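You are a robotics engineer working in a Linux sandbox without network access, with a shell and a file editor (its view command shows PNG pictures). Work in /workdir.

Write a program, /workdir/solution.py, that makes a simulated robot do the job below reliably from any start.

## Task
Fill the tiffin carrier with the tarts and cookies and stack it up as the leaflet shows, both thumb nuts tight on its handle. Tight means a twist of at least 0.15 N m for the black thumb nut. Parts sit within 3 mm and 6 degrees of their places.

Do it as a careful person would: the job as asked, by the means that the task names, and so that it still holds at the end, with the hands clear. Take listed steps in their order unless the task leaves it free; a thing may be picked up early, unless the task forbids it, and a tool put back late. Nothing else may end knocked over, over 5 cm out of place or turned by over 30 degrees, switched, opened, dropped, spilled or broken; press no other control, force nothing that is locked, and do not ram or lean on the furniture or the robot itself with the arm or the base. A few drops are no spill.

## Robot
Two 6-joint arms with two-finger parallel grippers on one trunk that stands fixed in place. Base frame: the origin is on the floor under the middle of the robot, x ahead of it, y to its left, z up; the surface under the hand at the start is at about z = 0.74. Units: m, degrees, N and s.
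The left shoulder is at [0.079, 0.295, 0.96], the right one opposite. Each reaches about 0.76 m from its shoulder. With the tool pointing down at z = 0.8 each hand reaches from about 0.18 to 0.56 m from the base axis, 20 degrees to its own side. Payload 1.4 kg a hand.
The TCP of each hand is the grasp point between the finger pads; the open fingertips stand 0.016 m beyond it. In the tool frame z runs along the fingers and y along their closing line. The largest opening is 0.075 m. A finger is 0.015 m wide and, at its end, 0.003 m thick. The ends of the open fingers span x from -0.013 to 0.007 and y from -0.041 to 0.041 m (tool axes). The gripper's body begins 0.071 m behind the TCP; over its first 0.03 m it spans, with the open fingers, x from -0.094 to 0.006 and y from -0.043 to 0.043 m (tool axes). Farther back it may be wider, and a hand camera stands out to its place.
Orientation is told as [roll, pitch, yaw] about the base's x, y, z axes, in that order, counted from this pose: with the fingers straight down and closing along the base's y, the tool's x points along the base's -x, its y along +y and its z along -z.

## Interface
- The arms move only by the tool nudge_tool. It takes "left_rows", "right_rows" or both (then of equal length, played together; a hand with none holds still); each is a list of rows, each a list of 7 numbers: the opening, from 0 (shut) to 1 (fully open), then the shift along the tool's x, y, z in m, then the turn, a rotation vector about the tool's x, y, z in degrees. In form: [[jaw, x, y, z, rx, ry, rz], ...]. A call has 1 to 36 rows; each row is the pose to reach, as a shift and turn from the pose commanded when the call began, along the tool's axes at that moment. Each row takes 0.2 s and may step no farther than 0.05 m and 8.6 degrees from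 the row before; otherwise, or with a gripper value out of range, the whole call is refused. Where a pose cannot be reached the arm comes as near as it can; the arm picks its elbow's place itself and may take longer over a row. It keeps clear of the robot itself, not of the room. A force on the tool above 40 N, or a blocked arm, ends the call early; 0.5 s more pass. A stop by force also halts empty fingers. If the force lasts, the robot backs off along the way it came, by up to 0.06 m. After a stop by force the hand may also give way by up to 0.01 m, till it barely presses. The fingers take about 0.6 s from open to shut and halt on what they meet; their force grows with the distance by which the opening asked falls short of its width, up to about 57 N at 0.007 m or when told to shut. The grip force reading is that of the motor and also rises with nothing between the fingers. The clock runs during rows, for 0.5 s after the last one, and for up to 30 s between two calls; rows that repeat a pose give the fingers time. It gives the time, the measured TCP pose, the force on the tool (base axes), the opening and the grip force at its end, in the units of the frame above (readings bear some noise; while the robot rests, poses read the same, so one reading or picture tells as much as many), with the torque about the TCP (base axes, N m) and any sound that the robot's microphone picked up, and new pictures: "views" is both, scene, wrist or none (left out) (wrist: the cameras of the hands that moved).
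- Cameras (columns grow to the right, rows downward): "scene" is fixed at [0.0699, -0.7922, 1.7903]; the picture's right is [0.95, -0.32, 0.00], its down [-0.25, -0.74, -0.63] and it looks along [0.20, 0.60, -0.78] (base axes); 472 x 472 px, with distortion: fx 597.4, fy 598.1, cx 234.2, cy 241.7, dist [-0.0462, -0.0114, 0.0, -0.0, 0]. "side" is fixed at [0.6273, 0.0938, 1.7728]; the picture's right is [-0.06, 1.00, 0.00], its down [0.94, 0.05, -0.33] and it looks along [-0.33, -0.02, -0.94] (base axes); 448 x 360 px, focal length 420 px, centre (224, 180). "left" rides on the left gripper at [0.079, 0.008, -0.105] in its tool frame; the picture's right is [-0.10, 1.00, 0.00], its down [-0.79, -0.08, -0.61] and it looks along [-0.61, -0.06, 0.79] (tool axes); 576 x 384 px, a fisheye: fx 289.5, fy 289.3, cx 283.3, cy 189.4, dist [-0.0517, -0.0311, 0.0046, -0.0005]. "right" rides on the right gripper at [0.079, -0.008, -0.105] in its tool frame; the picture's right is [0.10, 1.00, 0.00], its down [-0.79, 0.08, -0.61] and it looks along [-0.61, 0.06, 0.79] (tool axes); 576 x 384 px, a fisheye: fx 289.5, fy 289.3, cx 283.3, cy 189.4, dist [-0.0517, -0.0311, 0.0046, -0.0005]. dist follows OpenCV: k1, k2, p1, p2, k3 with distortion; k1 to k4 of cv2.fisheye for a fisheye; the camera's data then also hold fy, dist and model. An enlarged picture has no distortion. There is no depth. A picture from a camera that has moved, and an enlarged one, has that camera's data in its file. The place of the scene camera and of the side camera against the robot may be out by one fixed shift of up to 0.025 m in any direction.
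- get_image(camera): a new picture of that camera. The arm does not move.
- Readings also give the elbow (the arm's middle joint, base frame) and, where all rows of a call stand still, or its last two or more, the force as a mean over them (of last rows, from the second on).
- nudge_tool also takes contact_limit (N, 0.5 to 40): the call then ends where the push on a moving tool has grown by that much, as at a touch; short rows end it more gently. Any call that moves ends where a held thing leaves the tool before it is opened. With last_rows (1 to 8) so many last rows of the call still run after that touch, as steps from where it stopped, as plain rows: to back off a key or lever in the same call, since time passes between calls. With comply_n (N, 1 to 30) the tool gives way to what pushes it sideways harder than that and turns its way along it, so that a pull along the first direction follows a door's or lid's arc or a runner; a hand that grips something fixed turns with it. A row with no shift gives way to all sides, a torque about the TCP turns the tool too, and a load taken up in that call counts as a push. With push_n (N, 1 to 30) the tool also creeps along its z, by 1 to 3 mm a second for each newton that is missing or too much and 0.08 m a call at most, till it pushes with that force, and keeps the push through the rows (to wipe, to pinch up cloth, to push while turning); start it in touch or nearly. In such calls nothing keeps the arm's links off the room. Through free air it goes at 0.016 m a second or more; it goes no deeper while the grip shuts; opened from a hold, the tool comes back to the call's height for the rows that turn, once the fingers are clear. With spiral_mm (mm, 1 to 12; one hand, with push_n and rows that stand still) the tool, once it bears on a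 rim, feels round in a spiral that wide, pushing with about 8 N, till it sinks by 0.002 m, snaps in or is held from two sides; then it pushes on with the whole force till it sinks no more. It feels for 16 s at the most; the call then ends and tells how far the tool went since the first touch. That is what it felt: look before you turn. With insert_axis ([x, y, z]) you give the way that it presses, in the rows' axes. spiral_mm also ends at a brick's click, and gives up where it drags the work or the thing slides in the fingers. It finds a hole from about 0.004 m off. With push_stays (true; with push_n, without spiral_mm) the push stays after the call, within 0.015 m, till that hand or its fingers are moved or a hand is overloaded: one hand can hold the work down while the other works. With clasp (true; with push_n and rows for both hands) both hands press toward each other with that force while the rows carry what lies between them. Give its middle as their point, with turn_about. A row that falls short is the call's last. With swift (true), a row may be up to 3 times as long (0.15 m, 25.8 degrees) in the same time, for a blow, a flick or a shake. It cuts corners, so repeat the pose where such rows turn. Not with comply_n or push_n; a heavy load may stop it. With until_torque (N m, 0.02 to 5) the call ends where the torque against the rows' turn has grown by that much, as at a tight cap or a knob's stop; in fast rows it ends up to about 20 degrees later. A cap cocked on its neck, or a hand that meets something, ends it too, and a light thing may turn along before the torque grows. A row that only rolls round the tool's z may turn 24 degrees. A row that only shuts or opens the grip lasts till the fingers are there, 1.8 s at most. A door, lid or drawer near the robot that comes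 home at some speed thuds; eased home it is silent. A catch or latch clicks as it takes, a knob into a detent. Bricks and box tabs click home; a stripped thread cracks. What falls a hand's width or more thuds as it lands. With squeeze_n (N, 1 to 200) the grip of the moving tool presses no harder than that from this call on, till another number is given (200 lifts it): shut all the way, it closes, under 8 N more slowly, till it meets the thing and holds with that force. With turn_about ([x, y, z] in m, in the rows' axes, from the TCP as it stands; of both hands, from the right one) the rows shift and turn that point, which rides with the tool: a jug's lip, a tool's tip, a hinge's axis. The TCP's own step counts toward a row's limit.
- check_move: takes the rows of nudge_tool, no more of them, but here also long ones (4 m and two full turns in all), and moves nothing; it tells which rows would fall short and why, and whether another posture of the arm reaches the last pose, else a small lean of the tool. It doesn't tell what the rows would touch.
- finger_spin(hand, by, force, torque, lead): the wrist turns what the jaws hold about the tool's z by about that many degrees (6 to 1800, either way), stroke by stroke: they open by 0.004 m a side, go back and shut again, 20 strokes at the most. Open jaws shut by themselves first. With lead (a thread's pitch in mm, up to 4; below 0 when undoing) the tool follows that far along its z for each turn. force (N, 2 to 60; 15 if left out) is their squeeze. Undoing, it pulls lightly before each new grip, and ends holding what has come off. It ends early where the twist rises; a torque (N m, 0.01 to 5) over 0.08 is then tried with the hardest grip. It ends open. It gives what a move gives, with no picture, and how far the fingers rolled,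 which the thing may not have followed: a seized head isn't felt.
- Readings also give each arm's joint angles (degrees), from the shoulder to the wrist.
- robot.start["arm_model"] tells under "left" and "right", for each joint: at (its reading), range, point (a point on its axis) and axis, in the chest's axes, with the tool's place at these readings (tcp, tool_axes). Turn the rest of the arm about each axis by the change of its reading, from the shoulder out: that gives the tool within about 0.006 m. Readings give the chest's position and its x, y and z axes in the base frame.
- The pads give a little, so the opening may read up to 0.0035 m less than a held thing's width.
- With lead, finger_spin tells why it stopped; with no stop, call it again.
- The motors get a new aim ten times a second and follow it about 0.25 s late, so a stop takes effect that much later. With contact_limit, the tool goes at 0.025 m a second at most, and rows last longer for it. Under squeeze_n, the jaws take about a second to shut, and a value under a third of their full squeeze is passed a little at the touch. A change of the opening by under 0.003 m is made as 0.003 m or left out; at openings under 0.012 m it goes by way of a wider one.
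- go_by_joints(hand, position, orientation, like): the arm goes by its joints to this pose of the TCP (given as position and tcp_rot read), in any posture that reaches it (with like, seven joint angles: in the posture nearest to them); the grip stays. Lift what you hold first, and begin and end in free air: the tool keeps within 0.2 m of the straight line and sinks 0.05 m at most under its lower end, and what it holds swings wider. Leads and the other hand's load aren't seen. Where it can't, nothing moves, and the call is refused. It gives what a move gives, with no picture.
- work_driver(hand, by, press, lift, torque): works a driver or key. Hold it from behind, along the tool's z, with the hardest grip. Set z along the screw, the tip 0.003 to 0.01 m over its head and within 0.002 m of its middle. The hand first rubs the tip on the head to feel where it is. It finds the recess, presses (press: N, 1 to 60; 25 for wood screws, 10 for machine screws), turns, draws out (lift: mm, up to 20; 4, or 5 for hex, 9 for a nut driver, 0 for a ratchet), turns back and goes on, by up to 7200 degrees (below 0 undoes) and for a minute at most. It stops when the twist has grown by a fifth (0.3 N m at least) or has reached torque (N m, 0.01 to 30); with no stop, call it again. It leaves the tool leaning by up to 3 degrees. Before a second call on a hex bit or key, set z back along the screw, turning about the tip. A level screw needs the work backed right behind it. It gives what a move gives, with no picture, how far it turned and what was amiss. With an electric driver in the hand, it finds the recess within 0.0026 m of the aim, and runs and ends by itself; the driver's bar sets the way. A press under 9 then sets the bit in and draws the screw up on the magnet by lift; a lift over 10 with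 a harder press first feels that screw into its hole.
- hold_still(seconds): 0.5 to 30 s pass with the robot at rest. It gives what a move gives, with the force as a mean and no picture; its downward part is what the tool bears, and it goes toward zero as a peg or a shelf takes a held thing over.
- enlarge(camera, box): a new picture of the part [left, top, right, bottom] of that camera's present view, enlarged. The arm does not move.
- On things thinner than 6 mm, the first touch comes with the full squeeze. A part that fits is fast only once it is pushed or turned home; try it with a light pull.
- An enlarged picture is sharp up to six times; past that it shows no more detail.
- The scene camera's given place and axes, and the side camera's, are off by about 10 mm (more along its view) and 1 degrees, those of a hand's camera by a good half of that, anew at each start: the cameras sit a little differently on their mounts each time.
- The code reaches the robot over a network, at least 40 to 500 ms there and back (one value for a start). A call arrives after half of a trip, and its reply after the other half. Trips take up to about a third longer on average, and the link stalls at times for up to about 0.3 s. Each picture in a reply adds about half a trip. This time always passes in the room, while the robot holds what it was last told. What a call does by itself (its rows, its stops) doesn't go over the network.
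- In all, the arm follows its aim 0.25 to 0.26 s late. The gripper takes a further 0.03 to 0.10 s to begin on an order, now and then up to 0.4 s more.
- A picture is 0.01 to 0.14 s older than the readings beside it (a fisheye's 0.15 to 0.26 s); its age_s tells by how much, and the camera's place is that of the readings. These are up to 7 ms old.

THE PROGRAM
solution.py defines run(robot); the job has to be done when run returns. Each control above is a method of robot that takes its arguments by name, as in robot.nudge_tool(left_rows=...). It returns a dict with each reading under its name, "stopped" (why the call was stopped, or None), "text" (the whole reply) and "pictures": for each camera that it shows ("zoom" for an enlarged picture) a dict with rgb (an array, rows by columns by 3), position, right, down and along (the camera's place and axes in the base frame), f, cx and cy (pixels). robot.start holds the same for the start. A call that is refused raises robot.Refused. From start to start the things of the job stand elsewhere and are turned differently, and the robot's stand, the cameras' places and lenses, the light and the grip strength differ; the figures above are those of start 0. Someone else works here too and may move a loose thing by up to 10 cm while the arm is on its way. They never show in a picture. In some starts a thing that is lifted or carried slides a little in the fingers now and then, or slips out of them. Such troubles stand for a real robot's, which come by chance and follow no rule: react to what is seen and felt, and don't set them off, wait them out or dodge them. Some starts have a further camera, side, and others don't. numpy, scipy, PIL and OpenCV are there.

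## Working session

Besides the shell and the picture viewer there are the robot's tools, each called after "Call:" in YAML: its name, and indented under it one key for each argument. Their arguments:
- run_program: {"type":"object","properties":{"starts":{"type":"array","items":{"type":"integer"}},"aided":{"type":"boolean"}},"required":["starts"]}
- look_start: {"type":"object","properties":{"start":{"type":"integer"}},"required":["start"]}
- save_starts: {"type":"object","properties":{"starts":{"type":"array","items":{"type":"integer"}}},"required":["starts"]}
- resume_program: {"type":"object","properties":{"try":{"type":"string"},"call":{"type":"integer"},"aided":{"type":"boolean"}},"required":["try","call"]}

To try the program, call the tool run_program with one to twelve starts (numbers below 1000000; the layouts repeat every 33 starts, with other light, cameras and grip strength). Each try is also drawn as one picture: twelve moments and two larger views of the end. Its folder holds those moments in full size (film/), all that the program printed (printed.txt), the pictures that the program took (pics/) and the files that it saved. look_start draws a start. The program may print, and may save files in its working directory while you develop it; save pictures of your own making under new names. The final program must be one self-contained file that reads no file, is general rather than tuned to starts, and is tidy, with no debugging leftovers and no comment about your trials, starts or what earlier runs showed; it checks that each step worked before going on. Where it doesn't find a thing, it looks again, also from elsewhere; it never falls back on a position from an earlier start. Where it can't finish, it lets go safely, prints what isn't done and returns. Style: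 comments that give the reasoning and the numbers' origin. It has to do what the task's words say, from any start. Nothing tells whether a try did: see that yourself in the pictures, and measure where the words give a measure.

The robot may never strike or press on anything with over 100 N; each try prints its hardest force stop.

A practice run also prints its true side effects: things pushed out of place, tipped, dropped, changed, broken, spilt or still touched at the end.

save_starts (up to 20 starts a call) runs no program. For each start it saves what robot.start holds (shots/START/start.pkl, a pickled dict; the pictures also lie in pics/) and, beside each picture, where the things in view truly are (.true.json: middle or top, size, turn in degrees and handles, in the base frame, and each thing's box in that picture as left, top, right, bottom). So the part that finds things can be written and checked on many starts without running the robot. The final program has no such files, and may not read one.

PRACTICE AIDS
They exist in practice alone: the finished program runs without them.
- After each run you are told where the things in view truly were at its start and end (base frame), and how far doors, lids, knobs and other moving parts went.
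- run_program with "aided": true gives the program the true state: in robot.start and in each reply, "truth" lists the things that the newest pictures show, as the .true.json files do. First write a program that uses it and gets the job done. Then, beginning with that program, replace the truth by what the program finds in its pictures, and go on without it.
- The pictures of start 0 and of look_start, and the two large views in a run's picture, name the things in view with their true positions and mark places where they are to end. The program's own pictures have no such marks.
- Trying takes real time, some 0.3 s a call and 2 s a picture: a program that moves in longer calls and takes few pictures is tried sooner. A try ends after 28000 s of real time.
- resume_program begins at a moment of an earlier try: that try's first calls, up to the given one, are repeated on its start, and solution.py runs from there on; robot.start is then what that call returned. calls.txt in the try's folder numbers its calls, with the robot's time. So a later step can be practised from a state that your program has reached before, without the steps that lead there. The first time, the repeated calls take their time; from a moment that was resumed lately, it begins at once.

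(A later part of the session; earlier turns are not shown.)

Call:
run_program:
  starts: [138,139,141,142,145,146,148,151,152,156,160,163]

```text
start 138: the program ran to its end; ended at 2864 s after 1457 calls; force stops 0; side effects: none; picture: runs/049_start138/film.png
truly, at the start (base frame, m): tiffin carrier base middle [0.479, 0.098, 0.803], turned -86.0 degrees; green tiffin tier middle [0.344, 0.423, 0.755], turned -92.0 degrees; baked pineapple tart middle [0.379, 0.037, 0.751], turned -56.0 degrees; baked pineapple tart middle [0.523, -0.204, 0.755], turned 149.0 degrees; baked pineapple tart middle [0.62, -0.07, 0.751], turned -173.0 degrees; baked pineapple tart middle [0.412, -0.263, 0.751], turned -86.0 degrees; yellow tiffin tier middle [0.313, 0.231, 0.755], turned 3.0 degrees; chocolate tart middle [0.253, 0.008, 0.751], turned 67.0 degrees; chocolate tart middle [0.612, 0.016, 0.751], turned 110.0 degrees; chocolate tart middle [0.485, -0.026, 0.759], turned -68.0 degrees; chocolate tart middle [0.359, -0.125, 0.759], turned 6.0 degrees; pink tiffin tier middle [0.478, 0.428, 0.755], turned -90.0 degrees; cashew cookie middle [0.603, 0.071, 0.751], turned -20.0 degrees; cashew cookie middle [0.623, -0.19, 0.751], turned 68.0 degrees; cashew cookie middle [0.389, -0.045, 0.759], turned -50.0 degrees; cashew cookie middle [0.547, -0.024, 0.755], turned 162.0 degrees
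truly, at the end (base frame, m): tiffin carrier base middle [0.482, 0.101, 0.803], turned -83.0 degrees; green tiffin tier middle [0.482, 0.101, 0.763], turned -83.0 degrees; baked pineapple tart middle [0.502, 0.125, 0.763], turned 24.0 degrees; baked pineapple tart middle [0.457, 0.12, 0.763], turned -56.0 degrees; baked pineapple tart middle [0.506, 0.082, 0.763], turned -152.0 degrees; baked pineapple tart middle [0.462, 0.075, 0.763], turned -20.0 degrees; yellow tiffin tier middle [0.482, 0.101, 0.793], turned 97.0 degrees; chocolate tart middle [0.463, 0.076, 0.793], turned 42.0 degrees; chocolate tart middle [0.457, 0.12, 0.793], turned 151.0 degrees; chocolate tart middle [0.5, 0.125, 0.793], turned -20.0 degrees; chocolate tart middle [0.505, 0.083, 0.793], turned 57.0 degrees; pink tiffin tier middle [0.482, 0.101, 0.823], turned -83.0 degrees; cashew cookie middle [0.501, 0.124, 0.822], turned 121.0 degrees; cashew cookie middle [0.462, 0.075, 0.822], turned 89.0 degrees; cashew cookie middle [0.507, 0.084, 0.822], turned -43.0 degrees; cashew cookie middle [0.454, 0.12, 0.822], turned -171.0 degrees
1457 The carrier is filled and stacked, and both nuts are tight.

start 139: the program ran to its end; ended at 6093 s after 2276 calls; force stops 0; side effects: none; picture: runs/049_start139/film.png
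truly, at the start (base frame, m): tiffin carrier base middle [0.44, 0.06, 0.803], turned -82.0 degrees; green tiffin tier middle [0.282, 0.414, 0.755], turned 165.0 degrees; baked pineapple tart middle [0.57, -0.091, 0.751], turned -86.0 degrees; baked pineapple tart middle [0.4, -0.236, 0.759], turned 155.0 degrees; baked pineapple tart middle [0.3, -0.296, 0.751], turned 126.0 degrees; baked pineapple tart middle [0.538, -0.194, 0.751], turned -49.0 degrees; yellow tiffin tier middle [0.3, 0.25, 0.755], turned -93.0 degrees; chocolate tart middle [0.446, -0.047, 0.754], turned 179.0 degrees; chocolate tart middle [0.273, 0.082, 0.751], turned -103.0 degrees; chocolate tart middle [0.286, 0.002, 0.751], turned 65.0 degrees; chocolate tart middle [0.549, 0.102, 0.751], turned 90.0 degrees; pink tiffin tier middle [0.512, 0.38, 0.755], turned -41.0 degrees; cashew cookie middle [0.279, -0.154, 0.759], turned 9.0 degrees; cashew cookie middle [0.476, -0.143, 0.759], turned -155.0 degrees; cashew cookie middle [0.225, -0.291, 0.751], turned -87.0 degrees; cashew cookie middle [0.211, -0.103, 0.751], turned -120.0 degrees
truly, at the end (base frame, m): tiffin carrier base middle [0.441, 0.063, 0.803], turned -81.0 degrees; green tiffin tier middle [0.441, 0.062, 0.763], turned 98.0 degrees; baked pineapple tart middle [0.459, 0.088, 0.763], turned -50.0 degrees; baked pineapple tart middle [0.466, 0.044, 0.763], turned -122.0 degrees; baked pineapple tart middle [0.416, 0.083, 0.763], turned 78.0 degrees; yellow tiffin tier middle [0.441, 0.062, 0.793], turned -81.0 degrees; chocolate tart middle [0.46, 0.087, 0.793], turned 103.0 degrees; chocolate tart middle [0.415, 0.081, 0.793], turned 163.0 degrees; chocolate tart middle [0.423, 0.037, 0.793], turned 42.0 degrees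; chocolate tart middle [0.465, 0.043, 0.793], turned 95.0 degrees; pink tiffin tier middle [0.441, 0.063, 0.823], turned -81.0 degrees; cashew cookie middle [0.46, 0.09, 0.822], turned 123.0 degrees; cashew cookie middle [0.466, 0.044, 0.822], turned -88.0 degrees; cashew cookie middle [0.415, 0.081, 0.822], turned -169.0 degrees; cashew cookie middle [0.421, 0.038, 0.822], turned -7.0 degrees; blue tiffin lid middle [0.441, 0.063, 0.852], turned -81.0 degrees
515 Setback with the four chocolate pastries: the chocolate could not be taken.
705 Setback with the four chocolate pastries: the chocolate could not be taken.
889 Setback with the four chocolate pastries: the chocolate could not be taken.
1066 Setback with the four chocolate pastries: the chocolate could not be taken.
1254 Setback with the four chocolate pastries: the chocolate could not be taken.
1437 Setback with the four chocolate pastries: the chocolate could not be taken.
2276 The carrier is filled and stacked, and both nuts are tight.

start 141: the program ran to its end; ended at 2796 s after 1212 calls; force stops 1, the hardest at 40 N; side effects: none; picture: runs/049_start141/film.png
truly, at the start (base frame, m): tiffin carrier base middle [0.484, 0.088, 0.803], turned -92.0 degrees; green tiffin tier middle [0.286, 0.452, 0.755], turned -94.0 degrees; baked pineapple tart middle [0.272, 0.103, 0.751], turned 95.0 degrees; baked pineapple tart middle [0.306, -0.098, 0.759], turned 165.0 degrees; baked pineapple tart middle [0.262, -0.021, 0.751], turned 73.0 degrees; baked pineapple tart middle [0.679, -0.085, 0.751], turned -130.0 degrees; yellow tiffin tier middle [0.356, 0.251, 0.755], turned -5.0 degrees; chocolate tart middle [0.444, -0.068, 0.759], turned -83.0 degrees; chocolate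 tart middle [0.373, -0.145, 0.759], turned 175.0 degrees; chocolate tart middle [0.319, -0.017, 0.759], turned 85.0 degrees; chocolate tart middle [0.263, -0.169, 0.751], turned 26.0 degrees; pink tiffin tier middle [0.489, 0.401, 0.755], turned -180.0 degrees; cashew cookie middle [0.242, -0.098, 0.751], turned -51.0 degrees; cashew cookie middle [0.603, -0.13, 0.751], turned -169.0 degrees; cashew cookie middle [0.323, -0.262, 0.751], turned 37.0 degrees; cashew cookie middle [0.615, -0.063, 0.751], turned 124.0 degrees
truly, at the end (base frame, m): tiffin carrier base middle [0.414, 0.012, 0.803], turned -80.0 degrees; green tiffin tier middle [0.376, -0.014, 0.763], turned -99.0 degrees; baked pineapple tart middle [0.473, 0.158, 0.754], turned -76.0 degrees; baked pineapple tart middle [0.311, -0.153, 0.759], turned 168.0 degrees; baked pineapple tart middle [0.36, 0.01, 0.763], turned -114.0 degrees; baked pineapple tart middle [0.402, 0.005, 0.763], turned -124.0 degrees; yellow tiffin tier middle [0.356, 0.251, 0.755], turned -5.0 degrees; chocolate tart middle [0.446, -0.114, 0.759], turned -79.0 degrees; chocolate tart middle [0.381, -0.195, 0.759], turned 179.0 degrees; chocolate tart middle [0.318, -0.081, 0.759], turned 83.0 degrees; chocolate tart middle [0.263, -0.169, 0.751], turned 26.0 degrees; pink tiffin tier middle [0.489, 0.401, 0.755], turned -180.0 degrees; cashew cookie middle [0.242, -0.098, 0.751], turned -51.0 degrees; cashew cookie middle [0.603, -0.13, 0.751], turned -169.0 degrees; cashew cookie middle [0.323, -0.264, 0.751], turned 36.0 degrees; cashew cookie middle [0.615, -0.063, 0.751], turned 124.0 degrees
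130 Setback with the green tier: the green does not sit in its place.
175 Setback with the green tier: the green does not sit in its place.
220 Setback with the green tier: the green does not sit in its place.
259 Setback with the green tier: the green does not sit in its place.
479 Setback with the four pineapple pastries: the right hand fell short of its goal.
589 Setback with the four pineapple pastries: the left hand fell short of its goal.
690 Setback with the four pineapple pastries: the left hand fell short of its goal.
769 Setback with the four pineapple pastries: the left hand fell short of its goal.
929 Setback with the four pineapple pastries: the right hand fell short of its goal.
985 Setback with the four pineapple pastries: the left hand fell short of its goal.
1084 Setback with the four pineapple pastries: the pineapple slipped in the fingers.
1211 Setback with the four pineapple pastries: the pineapple is not at its place.
1212 Not done: the four pineapple pastries, the yellow tier, the four chocolate pastries, the pink tier, the four cashew pastries, the lid, the handle, putting on the nuts, tightening the nuts.

start 142: the program ran to its end; ended at 2690 s after 1237 calls; force stops 0; side effects: tiffin pineapple2 broken; tiffin cashew3 broken; picture: runs/049_start142/film.png
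truly, at the start (base frame, m): tiffin carrier base middle [0.519, -0.015, 0.803], turned -103.0 degrees; green tiffin tier middle [0.361, 0.31, 0.755], turned -96.0 degrees; baked pineapple tart middle [0.558, -0.187, 0.759], turned -118.0 degrees; baked pineapple tart middle [0.587, -0.294, 0.759], turned -65.0 degrees; baked pineapple tart middle [0.63, -0.063, 0.751], turned -143.0 degrees; baked pineapple tart middle [0.679, 0.03, 0.751], turned -154.0 degrees; yellow tiffin tier middle [0.385, 0.149, 0.755], turned 1.0 degrees; chocolate tart middle [0.48, -0.351, 0.751], turned -6.0 degrees; chocolate tart middle [0.312, -0.078, 0.751], turned -162.0 degrees; chocolate tart middle [0.431, -0.145, 0.759], turned -172.0 degrees; chocolate tart middle [0.426, -0.338, 0.751], turned 159.0 degrees; pink tiffin tier middle [0.619, 0.324, 0.755], turned -59.0 degrees; cashew cookie middle [0.355, -0.403, 0.751], turned 160.0 degrees; cashew cookie middle [0.683, -0.148, 0.751], turned 74.0 degrees; cashew cookie middle [0.307, -0.131, 0.751], turned 98.0 degrees; cashew cookie middle [0.667, -0.211, 0.751], turned -153.0 degrees
truly, at the end (base frame, m): tiffin carrier base middle [0.456, -0.002, 0.803], turned -91.0 degrees; green tiffin tier middle [0.456, -0.003, 0.763], turned -91.0 degrees; baked pineapple tart middle [0.434, 0.02, 0.763], turned -104.0 degrees; baked pineapple tart middle [0.432, -0.025, 0.763], turned -142.0 degrees; baked pineapple tart middle [0.479, 0.02, 0.763], turned -115.0 degrees; baked pineapple tart middle [0.478, -0.025, 0.763], turned -156.0 degrees; yellow tiffin tier middle [0.456, -0.002, 0.793], turned 89.0 degrees; chocolate tart middle [0.434, 0.02, 0.793], turned 80.0 degrees; chocolate tart middle [0.434, -0.024,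 0.793], turned -162.0 degrees; chocolate tart middle [0.478, 0.02, 0.793], turned -141.0 degrees; pink tiffin tier middle [0.456, -0.002, 0.823], turned -90.0 degrees; cashew cookie middle [0.434, 0.02, 0.822], turned 158.0 degrees; cashew cookie middle [0.479, -0.024, 0.822], turned 103.0 degrees; cashew cookie middle [0.478, 0.02, 0.822], turned 97.0 degrees; cashew cookie middle [0.434, -0.024, 0.822], turned -138.0 degrees; blue tiffin lid middle [0.456, -0.002, 0.852], turned -90.0 degrees
1237 The carrier is filled and stacked, and both nuts are tight.

start 145: the program ran to its end; ended at 2398 s after 1209 calls; force stops 0; side effects: none; picture: runs/049_start145/film.png
truly, at the start (base frame, m): tiffin carrier base middle [0.505, 0.099, 0.803], turned -78.0 degrees; green tiffin tier middle [0.325, 0.398, 0.755], turned -94.0 degrees; baked pineapple tart middle [0.343, -0.261, 0.751], turned -52.0 degrees; baked pineapple tart middle [0.324, -0.048, 0.759], turned 45.0 degrees; baked pineapple tart middle [0.484, -0.107, 0.759], turned 141.0 degrees; baked pineapple tart middle [0.377, 0.043, 0.751], turned -74.0 degrees; yellow tiffin tier middle [0.337, 0.236, 0.755], turned -3.0 degrees; chocolate tart middle [0.593, -0.069, 0.751], turned 65.0 degrees; chocolate tart middle [0.334, -0.165, 0.759], turned 99.0 degrees; chocolate tart middle [0.617, -0.003, 0.751], turned -48.0 degrees; chocolate tart middle [0.614, 0.094, 0.751], turned -170.0 degrees; pink tiffin tier middle [0.509, 0.425, 0.755], turned -6.0 degrees; cashew cookie middle [0.251, -0.081, 0.751], turned 133.0 degrees; cashew cookie middle [0.458, -0.043, 0.759], turned -81.0 degrees; cashew cookie middle [0.267, -0.206, 0.751], turned -83.0 degrees; cashew cookie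 middle [0.601, -0.126, 0.751], turned 2.0 degrees
truly, at the end (base frame, m): tiffin carrier base middle [0.464, 0.085, 0.803], turned -91.0 degrees; green tiffin tier middle [0.464, 0.085, 0.763], turned -91.0 degrees; baked pineapple tart middle [0.441, 0.107, 0.763], turned -53.0 degrees; baked pineapple tart middle [0.485, 0.063, 0.763], turned 58.0 degrees; baked pineapple tart middle [0.44, 0.062, 0.763], turned 124.0 degrees; yellow tiffin tier middle [0.464, 0.085, 0.793], turned 89.0 degrees; chocolate tart middle [0.442, 0.063, 0.793], turned 46.0 degrees; chocolate tart middle [0.485, 0.063, 0.793], turned 127.0 degrees; chocolate tart middle [0.443, 0.107, 0.793], turned -26.0 degrees; chocolate tart middle [0.487, 0.107, 0.793], turned -83.0 degrees; pink tiffin tier middle [0.464, 0.085, 0.823], turned -91.0 degrees; cashew cookie middle [0.485, 0.062, 0.822], turned 162.0 degrees; cashew cookie middle [0.442, 0.107, 0.822], turned -83.0 degrees; cashew cookie middle [0.486, 0.106, 0.822], turned 36.0 degrees; cashew cookie middle [0.442, 0.063, 0.822], turned 2.0 degrees; blue tiffin lid middle [0.464, 0.085, 0.852], turned -91.0 degrees
1209 The carrier is filled and stacked, and both nuts are tight.

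start 146: the program ran to its end; ended at 2547 s after 1232 calls; force stops 0; side effects: none; picture: runs/049_start146/film.png
truly, at the start (base frame, m): tiffin carrier base middle [0.492, 0.008, 0.803], turned 4.0 degrees; green tiffin tier middle [0.31, 0.305, 0.755], turned -95.0 degrees; baked pineapple tart middle [0.536, -0.137, 0.751], turned 107.0 degrees; baked pineapple tart middle [0.284, -0.213, 0.759], turned 29.0 degrees; baked pineapple tart middle [0.543, -0.28, 0.751], turned 176.0 degrees; baked pineapple tart middle [0.396, -0.176, 0.759], turned 12.0 degrees; yellow tiffin tier middle [0.285, 0.146, 0.755], turned 5.0 degrees; chocolate tart middle [0.208, -0.151, 0.751], turned -8.0 degrees; chocolate tart middle [0.487, -0.282, 0.759], turned -162.0 degrees; chocolate tart middle [0.297, -0.402, 0.751], turned 175.0 degrees; chocolate tart middle [0.608, -0.189, 0.751], turned -179.0 degrees; pink tiffin tier middle [0.498, 0.31, 0.755], turned 95.0 degrees; cashew cookie middle [0.468, -0.134, 0.759], turned -155.0 degrees; cashew cookie middle [0.354, -0.362, 0.751], turned 109.0 degrees; cashew cookie middle [0.48, -0.189, 0.759], turned -140.0 degrees; cashew cookie middle [0.256, -0.109, 0.755], turned 94.0 degrees
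truly, at the end (base frame, m): tiffin carrier base middle [0.443, 0.009, 0.803], turned 93.0 degrees; green tiffin tier middle [0.443, 0.008, 0.763], turned -87.0 degrees; baked pineapple tart middle [0.467, -0.013, 0.763], turned 49.0 degrees; baked pineapple tart middle [0.421, -0.016, 0.763], turned 61.0 degrees; baked pineapple tart middle [0.465, 0.031, 0.763], turned -121.0 degrees; baked pineapple tart middle [0.421, 0.028, 0.763], turned 165.0 degrees; yellow tiffin tier middle [0.444, 0.009, 0.793], turned -87.0 degrees; chocolate tart middle [0.42, 0.03, 0.793], turned -50.0 degrees; chocolate tart middle [0.466, -0.013, 0.793], turned -159.0 degrees; chocolate tart middle [0.465, 0.032, 0.793], turned -95.0 degrees; chocolate tart middle [0.421, -0.015, 0.793], turned -165.0 degrees; pink tiffin tier middle [0.443, 0.008, 0.823], turned 93.0 degrees; cashew cookie middle [0.421, 0.029, 0.822], turned -3.0 degrees; cashew cookie middle [0.464, 0.031, 0.822], turned 170.0 degrees; cashew cookie middle [0.422, -0.015, 0.822], turned -18.0 degrees; cashew cookie middle [0.466, -0.013, 0.822], turned 126.0 degrees
1232 The carrier is filled and stacked, and both nuts are tight.

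start 148: the program ran to its end; ended at 2688 s after 1299 calls; force stops 0; side effects: none; picture: runs/049_start148/film.png
truly, at the start (base frame, m): tiffin carrier base middle [0.456, 0.142, 0.803], turned 21.0 degrees; green tiffin tier middle [0.318, 0.468, 0.755], turned -82.0 degrees; baked pineapple tart middle [0.273, -0.045, 0.759], turned -50.0 degrees; baked pineapple tart middle [0.22, -0.111, 0.751], turned 121.0 degrees; baked pineapple tart middle [0.477, -0.064, 0.759], turned -80.0 degrees; baked pineapple tart middle [0.219, 0.167, 0.751], turned -28.0 degrees; yellow tiffin tier middle [0.271, 0.303, 0.755], turned -4.0 degrees; chocolate tart middle [0.256, 0.094, 0.751], turned -105.0 degrees; chocolate tart middle [0.23, -0.194, 0.751], turned -63.0 degrees; chocolate tart middle [0.406, -0.048, 0.759], turned -91.0 degrees; chocolate tart middle [0.363, -0.132, 0.759], turned 99.0 degrees; pink tiffin tier middle [0.496, 0.483, 0.755], turned -52.0 degrees; cashew cookie middle [0.46, -0.009, 0.759], turned 101.0 degrees; cashew cookie middle [0.346, -0.195, 0.751], turned 118.0 degrees; cashew cookie middle [0.21, 0.032, 0.751], turned 89.0 degrees; cashew cookie middle [0.342, 0.007, 0.759], turned 167.0 degrees
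truly, at the end (base frame, m): tiffin carrier base middle [0.376, 0.132, 0.803], turned 91.0 degrees; green tiffin tier middle [0.376, 0.132, 0.763], turned -90.0 degrees; baked pineapple tart middle [0.353, 0.154, 0.763], turned 26.0 degrees; baked pineapple tart middle [0.353, 0.11, 0.763], turned -137.0 degrees; baked pineapple tart middle [0.397, 0.155, 0.763], turned 40.0 degrees; baked pineapple tart middle [0.397, 0.11, 0.763], turned 32.0 degrees; yellow tiffin tier middle [0.376, 0.132, 0.793], turned -89.0 degrees; chocolate tart middle [0.352, 0.154, 0.793], turned -64.0 degrees; chocolate tart middle [0.354, 0.109, 0.793], turned 57.0 degrees; chocolate tart middle [0.398, 0.11, 0.793], turned -76.0 degrees; pink tiffin tier middle [0.376, 0.132, 0.823], turned -89.0 degrees; cashew cookie middle [0.397, 0.11, 0.822], turned 55.0 degrees; cashew cookie middle [0.355, 0.111, 0.822], turned -164.0 degrees; cashew cookie middle [0.353, 0.154, 0.822], turned 138.0 degrees; blue tiffin lid middle [0.376, 0.132, 0.852], turned -89.0 degrees; tiffin handle middle [0.376, 0.132, 0.875], turned -89.0 degrees
283 Setback with the four pineapple pastries: no pineapple is to be seen.
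407 Setback with the yellow tier: the left hand fell short of its goal.
1299 The carrier is filled and stacked, and both nuts are tight.

start 151: the program ran to its end; ended at 2941 s after 1272 calls; force stops 0; side effects: none; picture: runs/049_start151/film.png
truly, at the start (base frame, m): tiffin carrier base middle [0.461, -0.036, 0.803], turned -91.0 degrees; green tiffin tier middle [0.264, 0.268, 0.755], turned -2.0 degrees; baked pineapple tart middle [0.203, -0.3, 0.751], turned 80.0 degrees; baked pineapple tart middle [0.327, -0.293, 0.759], turned 115.0 degrees; baked pineapple tart middle [0.466, -0.155, 0.756], turned -43.0 degrees; baked pineapple tart middle [0.323, -0.225, 0.759], turned 85.0 degrees; yellow tiffin tier middle [0.296, 0.094, 0.755], turned -1.0 degrees; chocolate tart middle [0.206, -0.223, 0.751], turned 13.0 degrees; chocolate tart middle [0.407, -0.198, 0.759], turned 151.0 degrees; chocolate tart middle [0.356, -0.41, 0.751], turned -57.0 degrees; chocolate tart middle [0.44, -0.329, 0.759], turned 93.0 degrees; pink tiffin tier middle [0.575, 0.286, 0.755], turned 39.0 degrees; cashew cookie middle [0.564, -0.019, 0.751], turned 138.0 degrees; cashew cookie middle [0.553, -0.314, 0.751], turned 59.0 degrees; cashew cookie middle [0.232, -0.408, 0.751], turned -87.0 degrees; cashew cookie middle [0.268, -0.124, 0.751], turned -7.0 degrees
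truly, at the end (base frame, m): tiffin carrier base middle [0.46, -0.036, 0.803], turned -98.0 degrees; green tiffin tier middle [0.459, -0.036, 0.763], turned -99.0 degrees; baked pineapple tart middle [0.479, -0.062, 0.763], turned -110.0 degrees; baked pineapple tart middle [0.433, -0.056, 0.763], turned -148.0 degrees; baked pineapple tart middle [0.485, -0.017, 0.763], turned -158.0 degrees; baked pineapple tart middle [0.442, -0.012, 0.763], turned -43.0 degrees; yellow tiffin tier middle [0.46, -0.036, 0.793], turned -99.0 degrees; chocolate tart middle [0.434, -0.055, 0.793], turned -98.0 degrees; chocolate tart middle [0.485, -0.017, 0.793], turned -3.0 degrees; chocolate tart middle [0.443, -0.012, 0.793], turned 39.0 degrees; pink tiffin tier middle [0.459, -0.036, 0.823], turned 82.0 degrees; cashew cookie middle [0.485, -0.018, 0.822], turned 172.0 degrees; cashew cookie middle [0.435, -0.054, 0.822], turned 78.0 degrees; cashew cookie middle [0.48, -0.06, 0.822], turned -50.0 degrees; cashew cookie middle [0.441, -0.011, 0.822], turned 16.0 degrees; blue tiffin lid middle [0.46, -0.036, 0.852], turned -98.0 degrees
1272 The carrier is filled and stacked, and both nuts are tight.

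start 152: the program ran to its end; ended at 3044 s after 1380 calls; force stops 0; side effects: none; picture: runs/049_start152/film.png
truly, at the start (base frame, m): tiffin carrier base middle [0.433, 0.091, 0.803], turned -92.0 degrees; green tiffin tier middle [0.274, 0.428, 0.755], turned 52.0 degrees; baked pineapple tart middle [0.477, -0.07, 0.759], turned 75.0 degrees; baked pineapple tart middle [0.588, -0.162, 0.751], turned 52.0 degrees; baked pineapple tart middle [0.257, -0.002, 0.754], turned -5.0 degrees; baked pineapple tart middle [0.543, -0.032, 0.751], turned 126.0 degrees; yellow tiffin tier middle [0.288, 0.252, 0.755], turned -9.0 degrees; chocolate tart middle [0.471, -0.137, 0.759], turned 70.0 degrees; chocolate tart middle [0.322, -0.019, 0.759], turned 48.0 degrees; chocolate tart middle [0.59, 0.082, 0.751], turned -117.0 degrees; chocolate tart middle [0.336, -0.158, 0.759], turned -172.0 degrees; pink tiffin tier middle [0.497, 0.407, 0.755], turned -3.0 degrees; cashew cookie middle [0.203, -0.04, 0.751], turned -90.0 degrees; cashew cookie middle [0.326, -0.246, 0.751], turned 58.0 degrees; cashew cookie middle [0.411, -0.032, 0.759], turned 67.0 degrees; cashew cookie middle [0.328, -0.094, 0.759], turned 91.0 degrees
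truly, at the end (base frame, m): tiffin carrier base middle [0.434, 0.095, 0.803], turned -93.0 degrees; green tiffin tier middle [0.433, 0.094, 0.763], turned 87.0 degrees; baked pineapple tart middle [0.41, 0.072, 0.763], turned 146.0 degrees; baked pineapple tart middle [0.414, 0.117, 0.763], turned 168.0 degrees; baked pineapple tart middle [0.454, 0.073, 0.763], turned 50.0 degrees; baked pineapple tart middle [0.456, 0.114, 0.763], turned 166.0 degrees; yellow tiffin tier middle [0.434, 0.094, 0.793], turned -93.0 degrees; chocolate tart middle [0.456, 0.072, 0.793], turned -85.0 degrees; chocolate tart middle [0.457, 0.115, 0.793], turned 167.0 degrees; chocolate tart middle [0.413, 0.118, 0.793], turned -108.0 degrees; chocolate tart middle [0.411, 0.073, 0.793], turned -163.0 degrees; pink tiffin tier middle [0.434, 0.094, 0.823], turned -93.0 degrees; cashew cookie middle [0.413, 0.117, 0.822], turned 157.0 degrees; cashew cookie middle [0.457, 0.115, 0.822], turned 124.0 degrees; cashew cookie middle [0.454, 0.071, 0.822], turned 87.0 degrees; blue tiffin lid middle [0.434, 0.094, 0.852], turned 87.0 degrees
90 Setback with the four pineapple pastries: the pineapple is not at its place.
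330 Setback with the yellow tier: the yellow slipped in the fingers.
1380 The carrier is filled and stacked, and both nuts are tight.

start 156: the program ran to its end; ended at 2753 s after 1110 calls; force stops 0; side effects: none; picture: runs/049_start156/film.png
truly, at the start (base frame, m): tiffin carrier base middle [0.468, 0.001, 0.803], turned -92.0 degrees; green tiffin tier middle [0.336, 0.327, 0.755], turned -54.0 degrees; baked pineapple tart middle [0.339, -0.212, 0.759], turned 89.0 degrees; baked pineapple tart middle [0.564, -0.146, 0.751], turned 16.0 degrees; baked pineapple tart middle [0.569, 0.016, 0.751], turned 49.0 degrees; baked pineapple tart middle [0.502, -0.231, 0.759], turned 12.0 degrees; yellow tiffin tier middle [0.352, 0.152, 0.755], turned 2.0 degrees; chocolate tart middle [0.389, -0.193, 0.759], turned -141.0 degrees; chocolate tart middle [0.388, -0.275, 0.759], turned -41.0 degrees; chocolate tart middle [0.403, -0.123, 0.759], turned 84.0 degrees; chocolate tart middle [0.289, -0.133, 0.754], turned 129.0 degrees; pink tiffin tier middle [0.588, 0.35, 0.755], turned -172.0 degrees; cashew cookie middle [0.33, -0.334, 0.751], turned -160.0 degrees; cashew cookie middle [0.621, -0.169, 0.751], turned -29.0 degrees; cashew cookie middle [0.278, -0.198, 0.751], turned 117.0 degrees; cashew cookie middle [0.631, -0.246, 0.751], turned -119.0 degrees
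truly, at the end (base frame, m): tiffin carrier base middle [0.468, 0.001, 0.803], turned -92.0 degrees; green tiffin tier middle [0.468, 0.0, 0.763], turned -92.0 degrees; baked pineapple tart middle [0.446, -0.021, 0.763], turned 162.0 degrees; baked pineapple tart middle [0.491, 0.022, 0.763], turned 42.0 degrees; baked pineapple tart middle [0.489, -0.023, 0.763], turned 2.0 degrees; yellow tiffin tier middle [0.468, 0.001, 0.793], turned -92.0 degrees; chocolate tart middle [0.491, 0.022, 0.793], turned -99.0 degrees; chocolate tart middle [0.445, -0.021, 0.793], turned 31.0 degrees; chocolate tart middle [0.489, -0.021, 0.793], turned 97.0 degrees; chocolate tart middle [0.448, 0.022, 0.793], turned -110.0 degrees; pink tiffin tier middle [0.469, 0.0, 0.846], turned 88.0 degrees; cashew cookie middle [0.485, -0.016, 0.85], turned -91.0 degrees; cashew cookie middle [0.447, 0.03, 0.837], turned 71.0 degrees; cashew cookie middle [0.445, -0.018, 0.847], turned 177.0 degrees; cashew cookie middle [0.488, 0.033, 0.84], turned -73.0 degrees; blue tiffin lid middle [0.549, 0.19, 0.754], turned -1.0 degrees
301 Setback with the four chocolate pastries: the chocolate slipped in the fingers.
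728 Setback with the four cashew pastries: the carrier is not at its place.
772 Setback with the four cashew pastries: the carrier is not at its place.
819 Setback with the four cashew pastries: the carrier is not at its place.
877 Setback with the four cashew pastries: the carrier is not at its place.
923 Setback with the four cashew pastries: the carrier is not at its place.
969 Setback with the four cashew pastries: the carrier is not at its place.
1042 Setback with the four cashew pastries: the cashew slipped in the fingers.
1108 Setback with the four cashew pastries: the carrier is not at its place.
1110 Not done: the four cashew pastries, the lid, the handle, putting on the nuts, tightening the nuts.

start 160: the program ran to its end; ended at 2763 s after 1199 calls; force stops 0; side effects: none; picture: runs/049_start160/film.png
truly, at the start (base frame, m): tiffin carrier base middle [0.461, 0.043, 0.803], turned -97.0 degrees; green tiffin tier middle [0.253, 0.35, 0.755], turned 87.0 degrees; baked pineapple tart middle [0.289, -0.328, 0.751], turned 155.0 degrees; baked pineapple tart middle [0.57, -0.081, 0.751], turned 135.0 degrees; baked pineapple tart middle [0.398, -0.213, 0.759], turned 21.0 degrees; baked pineapple tart middle [0.569, 0.059, 0.751], turned 105.0 degrees; yellow tiffin tier middle [0.293, 0.174, 0.755], turned -6.0 degrees; chocolate tart middle [0.304, -0.17, 0.759], turned -81.0 degrees; chocolate tart middle [0.292, -0.09, 0.759], turned -3.0 degrees; chocolate tart middle [0.353, -0.289, 0.751], turned -84.0 degrees; chocolate tart middle [0.214, 0.037, 0.751], turned -128.0 degrees; pink tiffin tier middle [0.451, 0.376, 0.755], turned 146.0 degrees; cashew cookie middle [0.22, -0.243, 0.751], turned 90.0 degrees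; cashew cookie middle [0.497, -0.199, 0.755], turned -178.0 degrees; cashew cookie middle [0.211, -0.066, 0.751], turned 116.0 degrees; cashew cookie middle [0.549, -0.162, 0.751], turned -13.0 degrees
truly, at the end (base frame, m): tiffin carrier base middle [0.462, 0.046, 0.803], turned -96.0 degrees; green tiffin tier middle [0.463, 0.046, 0.763], turned -97.0 degrees; baked pineapple tart middle [0.441, 0.071, 0.763], turned -166.0 degrees; baked pineapple tart middle [0.488, 0.065, 0.763], turned 173.0 degrees; baked pineapple tart middle [0.438, 0.027, 0.763], turned 79.0 degrees; baked pineapple tart middle [0.482, 0.022, 0.763], turned 53.0 degrees; yellow tiffin tier middle [0.463, 0.045, 0.793], turned 83.0 degrees; chocolate tart middle [0.443, 0.07, 0.793], turned -60.0 degrees; chocolate tart middle [0.487, 0.064, 0.793], turned 124.0 degrees; chocolate tart middle [0.438, 0.026, 0.793], turned -78.0 degrees; pink tiffin tier middle [0.462, 0.045, 0.823], turned 84.0 degrees; cashew cookie middle [0.444, 0.069, 0.822], turned -23.0 degrees; cashew cookie middle [0.482, 0.021, 0.822], turned 172.0 degrees; cashew cookie middle [0.439, 0.025, 0.822], turned -4.0 degrees; blue tiffin lid middle [0.462, 0.046, 0.852], turned -96.0 degrees; tiffin handle middle [0.462, 0.046, 0.875], turned -96.0 degrees
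1199 The carrier is filled and stacked, and both nuts are tight.

start 163: the program ran to its end; ended at 3359 s after 1378 calls; force stops 0; side effects: none; picture: runs/049_start163/film.png
truly, at the start (base frame, m): tiffin carrier base middle [0.5, -0.016, 0.803], turned -8.0 degrees; green tiffin tier middle [0.292, 0.375, 0.755], turned 164.0 degrees; baked pineapple tart middle [0.205, -0.133, 0.751], turned -10.0 degrees; baked pineapple tart middle [0.217, -0.285, 0.751], turned -115.0 degrees; baked pineapple tart middle [0.269, -0.047, 0.751], turned 59.0 degrees; baked pineapple tart middle [0.425, -0.283, 0.759], turned -12.0 degrees; yellow tiffin tier middle [0.3, 0.155, 0.755], turned -3.0 degrees; chocolate tart middle [0.206, -0.007, 0.751], turned -19.0 degrees; chocolate tart middle [0.408, -0.195, 0.759], turned -121.0 degrees; chocolate tart middle [0.36, -0.352, 0.751], turned 102.0 degrees; chocolate tart middle [0.295, -0.353, 0.751], turned -162.0 degrees; pink tiffin tier middle [0.49, 0.303, 0.755], turned 178.0 degrees; cashew cookie middle [0.458, -0.174, 0.759], turned -81.0 degrees; cashew cookie middle [0.523, -0.121, 0.751], turned -159.0 degrees; cashew cookie middle [0.328, -0.208, 0.759], turned -21.0 degrees; cashew cookie middle [0.538, -0.272, 0.751], turned 154.0 degrees
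truly, at the end (base frame, m): tiffin carrier base middle [0.439, 0.013, 0.803], turned -90.0 degrees; green tiffin tier middle [0.439, 0.012, 0.763], turned 91.0 degrees; baked pineapple tart middle [0.416, 0.035, 0.763], turned -55.0 degrees; baked pineapple tart middle [0.46, 0.035, 0.763], turned -175.0 degrees; baked pineapple tart middle [0.46, -0.009, 0.763], turned 86.0 degrees; yellow tiffin tier middle [0.439, 0.013, 0.793], turned 91.0 degrees; chocolate tart middle [0.417, -0.01, 0.793], turned 23.0 degrees; chocolate tart middle [0.463, -0.008, 0.793], turned -166.0 degrees; chocolate tart middle [0.461, 0.035, 0.793], turned 177.0 degrees; chocolate tart middle [0.417, 0.034, 0.793], turned -145.0 degrees; pink tiffin tier middle [0.439, 0.012, 0.823], turned 90.0 degrees; cashew cookie middle [0.461, -0.01, 0.822], turned -171.0 degrees; cashew cookie middle [0.415, 0.033, 0.822], turned 85.0 degrees; cashew cookie middle [0.416, -0.01, 0.822], turned -162.0 degrees; blue tiffin lid middle [0.439, 0.013, 0.852], turned -89.0 degrees; tiffin handle middle [0.439, 0.013, 0.875], turned -89.0 degrees
302 Setback with the yellow tier: the yellow is not at its place.
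378 Setback with the yellow tier: the left hand fell short of its goal.
1378 The carrier is filled and stacked, and both nuts are tight.
```

```bash
cd /workdir; ls runs/049_start141 | head -5; ls runs/049_start141 | wc -l; grep -n "=====\|Setback" runs/049_start141/log.txt | head -30
```

```text
calls.log
calls.txt
ck_0041.pkl
ck_0085.pkl
ck_0130.pkl
287
1:===== first_survey [] 0
3:===== seat_base [] 41
23:===== stack ['green'] 85
86:Setback with the green tier: the green does not sit in its place.
87:===== recover [] 130
92:Setback with the green tier: the green does not sit in its place.
93:===== recover [] 175
98:Setback with the green tier: the green does not sit in its place.
99:===== recover [] 220
104:Setback with the green tier: the green does not sit in its place.
105:===== recover [] 259
110:===== review [] 304
127:===== put_in ['pineapple'] 332
167:===== put_in ['pineapple'] 401
194:===== put_in ['pineapple'] 448
207:Setback with the four pineapple pastries: the right hand fell short of its goal.
208:===== recover [] 479
216:===== review [] 531
225:===== put_in ['pineapple'] 539
253:===== put_in ['pineapple'] 579
258:Setback with the four pineapple pastries: the left hand fell short of its goal.
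259:===== recover [] 589
261:===== review [] 630
270:===== put_in ['pineapple'] 638
292:===== put_in ['pineapple'] 664
305:Setback with the four pineapple pastries: the left hand fell short of its goal.
306:===== recover [] 690
314:===== review [] 735
323:===== put_in ['pineapple'] 743
336:Setback with the four pineapple pastries: the left hand fell short of its goal.
```

```bash
cd /workdir; awk '/===== stack/{f=1} f' runs/049_start141/log.txt | head -75 | cut -c1-170
```

```text
===== stack ['green'] 85
 85 pick green at 290.1 457.6 740.0 lean 0 left cost 1.9 yaw -5 tilt -0 -> 375.4 85.0 750.8 lean 0 yaw -1 tilt 0
   88 examine green lean 0 score 0.76 lead 0.20 d -0.1 1.4 1.3 0.2 0.1 -0.1
 88 pick green at 290.0 459.0 741.3 lean 0 left cost 1.7 yaw -5 tilt -0 -> 375.4 85.0 750.8 lean 0 yaw -1 tilt 0
   90 fit green 0.75 d -0.3 0.4 0.0 0.2 0.1 0.1
   92 fit green 0.74 d 0.2 -0.3 -0.2 0.1 0.0 -0.2
   95 grip 0.0 -> 2.3 F 60.1
   97 fit green 0.74 d -0.0 0.1 -0.0 0.0 -0.2 0.2
      in hand -1.0 0.1 -0.1 0.1 -0.3 0.0
   101 fit base 0.53 d -0.7 0.2 1.6 0.4 -0.3 0.5
   101 fit green 0.76 d -0.2 0.0 0.1 -0.0 0.1 -0.1
      in hand -0.8 0.1 -0.3 0.1 -0.2 0.1
       
   105 fit base 0.48 d -1.9 -1.9 1.4 -0.3 -0.1 -0.3
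   105 fit green 0.76 d -0.0 -0.0 0.0 -0.0 0.1 -0.0
      in hand -0.8 0.1 -0.3 0.1 -0.1 0.1
       
      misses 0.1 -1.4 2.0 0.1 -2.2 0.5
   108 fit base 0.50 d -0.0 0.7 2.1 0.0 -0.1 -0.6
   108 fit green 0.76 d 0.0 0.0 -0.0 -0.0 -0.0 0.0
      in hand -0.8 0.1 -0.3 0.1 -0.2 0.1
       
      misses 0.1 1.1 0.0 0.1 -1.0 0.9
   111 fit base 0.52 d 0.0 -0.0 0.2 -0.1 -0.3 -0.2
   111 fit green 0.76 d -0.0 0.0 0.0 0.0 0.0 0.1
      in hand -0.8 0.1 -0.3 0.1 -0.1 0.0
       
      misses -0.9 -0.6 2.7 -0.9 -1.3 2.5
   113 fit base 0.52 d -0.6 -0.5 3.7 -0.4 0.1 0.2
   113 fit green 0.76 d 0.0 -0.0 0.0 -0.0 -0.0 -0.0
      in hand -0.8 0.1 -0.3 0.2 -0.1 0.1
       
      misses -0.2 -0.1 -7.7 -0.2 -0.4 -8.3
   117 fit base 0.53 d 0.2 -0.6 -0.9 -0.2 -0.1 0.2
   117 fit green 0.76 d 0.0 -0.1 -0.0 -0.2 0.0 -0.0
      in hand -0.8 0.1 -0.3 0.4 -0.1 0.1
       
      misses 0.1 -0.7 -8.9 0.1 -0.3 -8.3
  [118 nudge_tool] stopped in row 6 (left hand): the force on the tool changed by as much as was asked; the commanded pose now lies on the row's line, as far along as the
   119 fit base 0.51 d 0.7 0.9 -2.3 -0.2 -0.2 -0.3
   119 fit green 0.76 d 0.1 -0.0 0.1 -0.0 -0.4 0.0
      in hand -0.9 0.0 -0.4 0.4 -0.5 0.1
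       
  [120 nudge_tool] stopped in row 5 (left hand): the force on the tool changed by as much as was asked; the commanded pose now lies on the row's line, as far along as the
   121 fit base 0.49 d -1.2 -0.8 0.7 -0.2 -0.2 -0.1
   121 fit green 0.74 d -0.0 -0.0 -0.1 -0.1 0.0 -0.0
      in hand -0.9 0.0 -0.3 0.5 -0.5 0.1
       
  [122 nudge_tool] stopped in row 6 (left hand): the force on the tool changed by as much as was asked; the commanded pose now lies on the row's line, as far along as the
   123 fit base 0.47 d 0.5 0.2 -0.2 -0.2 -0.3 -0.1
   123 fit green 0.74 d 0.0 -0.0 -0.0 -0.0 -0.0 0.0
      in hand -0.9 0.0 -0.3 0.5 -0.5 0.1
       
  [124 nudge_tool] stopped in row 6 (left hand): the force on the tool changed by as much as was asked; the commanded pose now lies on the row's line, as far along as the
   126 fit base 0.48 d 0.8 0.7 -5.2 -0.1 -0.1 1.1
   126 fit green 0.74 d 0.0 0.0 0.0 -0.0 -0.1 -0.0
      in hand -0.9 0.0 -0.3 0.5 -0.6 0.1
       
  [127 nudge_tool] stopped in row 28 (left hand): the force on the tool passed its limit at 40 N (the readings are from after the stop); the commanded pose is now the mea
   128 grip 11.0 -> 11.3 F 0.1
   130 fit base 0.21 d 2.1 1.5 -1.3 -0.3 0.2 -0.9  FAILED
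   130 fit base 0.27 d -0.0 -0.1 -0.0 0.0 -0.2 0.0  FAILED
   130 fit green 0.11 d 0.7 -0.0 0.1 0.1 -0.5 -0.0  FAILED
Setback with the green tier: the green does not sit in its place.
===== recover [] 130
 stock 376.0 86.0 87.5 yellow 356.0 254.0 740.0 0.00; pink 492.0 404.0 740.0 0.00; lid 540.0 262.0 740.0 0.00; nut 244.0 262.0 740.0 0.01; nut 596.0 92.0 740.0 0.01; choc
   175 fit base 0.23 d -0.2 3.5 -6.9 -0.2 0.1 -1.7  FAILED
   175 fit base 0.65 d -0.1 1.1 0.8 -0.2 -0.0 -0.1
   175 fit green 0.13 d -0.2 0.2 -11.6 -0.3 0.7 -0.2  FAILED
Setback with the green tier: the green does not sit in its place.
===== recover [] 175
 stock 376.0 86.0 87.5 yellow 356.0 256.0 740.0 0.00; pink 492.0 404.0 740.0 0.00; lid 540.0 262.0 740.0 0.00; handle 580.0 40.0 740.0 0.00; nut 598.0 94.0 740.0 0.02; nu
   220 fit base 0.24 d 0.2 3.9 -2.8 -0.2 0.1 -1.6  FAILED
   220 fit base 0.64 d 0.1 1.4 0.9 -0.2 -0.0 -0.1
   220 fit green 0.13 d -0.0 0.1 -8.7 -1.0 0.7 -0.1  FAILED
```

```bash
cd /workdir; grep -A1 "^1[12][0-9] " runs/049_start141/calls.log | grep -v "^--" | cut -c1-200 | tail -22; cat dev/v.py; python dev/v.py 049_start141 113 117 119 121 126 130 4 2>&1 | tail -3
```

```text
110 left rows 10 pos [0.3616, 0.0866, 0.877] rot [1.2, 2.6, -3.1] F [-0.2, 0.7, -0.6] w 2.3 gf 59.6 
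      follow shake off 0.6 -0.4 -0.1 -0.1 -0.1 0.1
112 left rows 6 pos [0.3613, 0.0874, 0.8699] rot [1.1, 2.5, -3.1] F [0.3, 0.4, -0.8] w 2.3 gf 59.6 
114 left rows 4 pos [0.3612, 0.0872, 0.8683] rot [1.1, 2.3, -3.1] F [0.6, 0.4, 1.7] w 2.3 gf 59.8 
118 left rows 18 pos [0.3593, 0.0875, 0.8686] rot [1.1, 2.5, -3.2] F [-1.8, 0.8, -0.1] w 2.3 gf 60.3 {'contact_limit': 12}
      follow  off -1.5 1.5 86.5 -0.2 -0.2 -0.3
120 left rows 19 pos [0.3583, 0.0879, 0.8684] rot [1.2, 2.9, -3.2] F [-5.3, 4.4, -0.9] w 2.3 gf 59.0 {'contact_limit': 12}
      follow  off -3.2 1.0 88.6 -0.1 -0.1 0.0
122 left rows 19 pos [0.3586, 0.0883, 0.8685] rot [1.2, 2.8, -3.2] F [-0.9, -0.5, 1.2] w 2.3 gf 60.3 {'contact_limit': 12}
      follow  off -1.6 2.2 87.9 -0.3 -0.1 0.1
124 left rows 19 pos [0.3579, 0.0888, 0.8689] rot [1.3, 3.0, -3.2] F [-0.6, 0.0, 0.3] w 2.3 gf 60.7 {'contact_limit': 12}
      follow  off -2.9 2.5 88.5 -0.1 0.1 0.2
127 left rows 28 pos [0.352, 0.0921, 0.8672] rot [1.7, 4.5, -3.4] F [0.1, 0.2, 0.7] w 2.3 gf 59.4 
      follow  off -10.0 5.7 95.0 0.2 1.2 -1.2
128 left rows 3 pos [0.3567, 0.0891, 0.8618] rot [1.4, 3.6, -3.4] F [-0.2, 0.1, 0.2] w 11.3 gf 0.1 
129 left rows 16 pos [0.3578, 0.0895, 0.9049] rot [1.1, 3.3, -3.3] F [0.8, -0.9, -0.8] w 11.3 gf 0.1 
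      follow shake off 1.2 0.3 -1.8 -0.3 -0.3 0.1
import sys, cv2, numpy as np
run=sys.argv[1]; ids=sys.argv[2].split(','); nc=int(sys.argv[3]) if len(sys.argv)>3 else 3; sc=float(sys.argv[4]) if len(sys.argv)>4 else 1
ims=[cv2.imread('/workdir/runs/%s/o_%04d.jpg'%(run,int(i))) for i in ids]
ims=[cv2.resize(i,None,fx=sc,fy=sc,interpolation=cv2.INTER_AREA) for i in ims]
h=max(i.shape[0] for i in ims); w=max(i.shape[1] for i in ims); nr=-(-len(ims)//nc)
W=np.zeros((nr*h,nc*w,3),np.uint8)
for k,i in enumerate(ims): W[k//nc*h:k//nc*h+i.shape[0],k%nc*w:k%nc*w+i.shape[1]]=i
cv2.imwrite('/tmp/a.png',W); print(W.shape)
         ~~~~~~~~~~^^^^^^^^^^^^^^^^^^^^^^^^^^^^^^^^^^^^^^^^^^^^^^^^^
cv2.error: OpenCV(4.12.0) /io/opencv/modules/core/src/alloc.cpp:73: error: (-4:Insufficient memory) Failed to allocate 14094839808 bytes in function 'OutOfMemoryError'
```

```bash
cd /workdir; python dev/v.py 049_start141 111,113,117,121,126,130 3 0.9
```

```text
(1036, 1554, 3)
```

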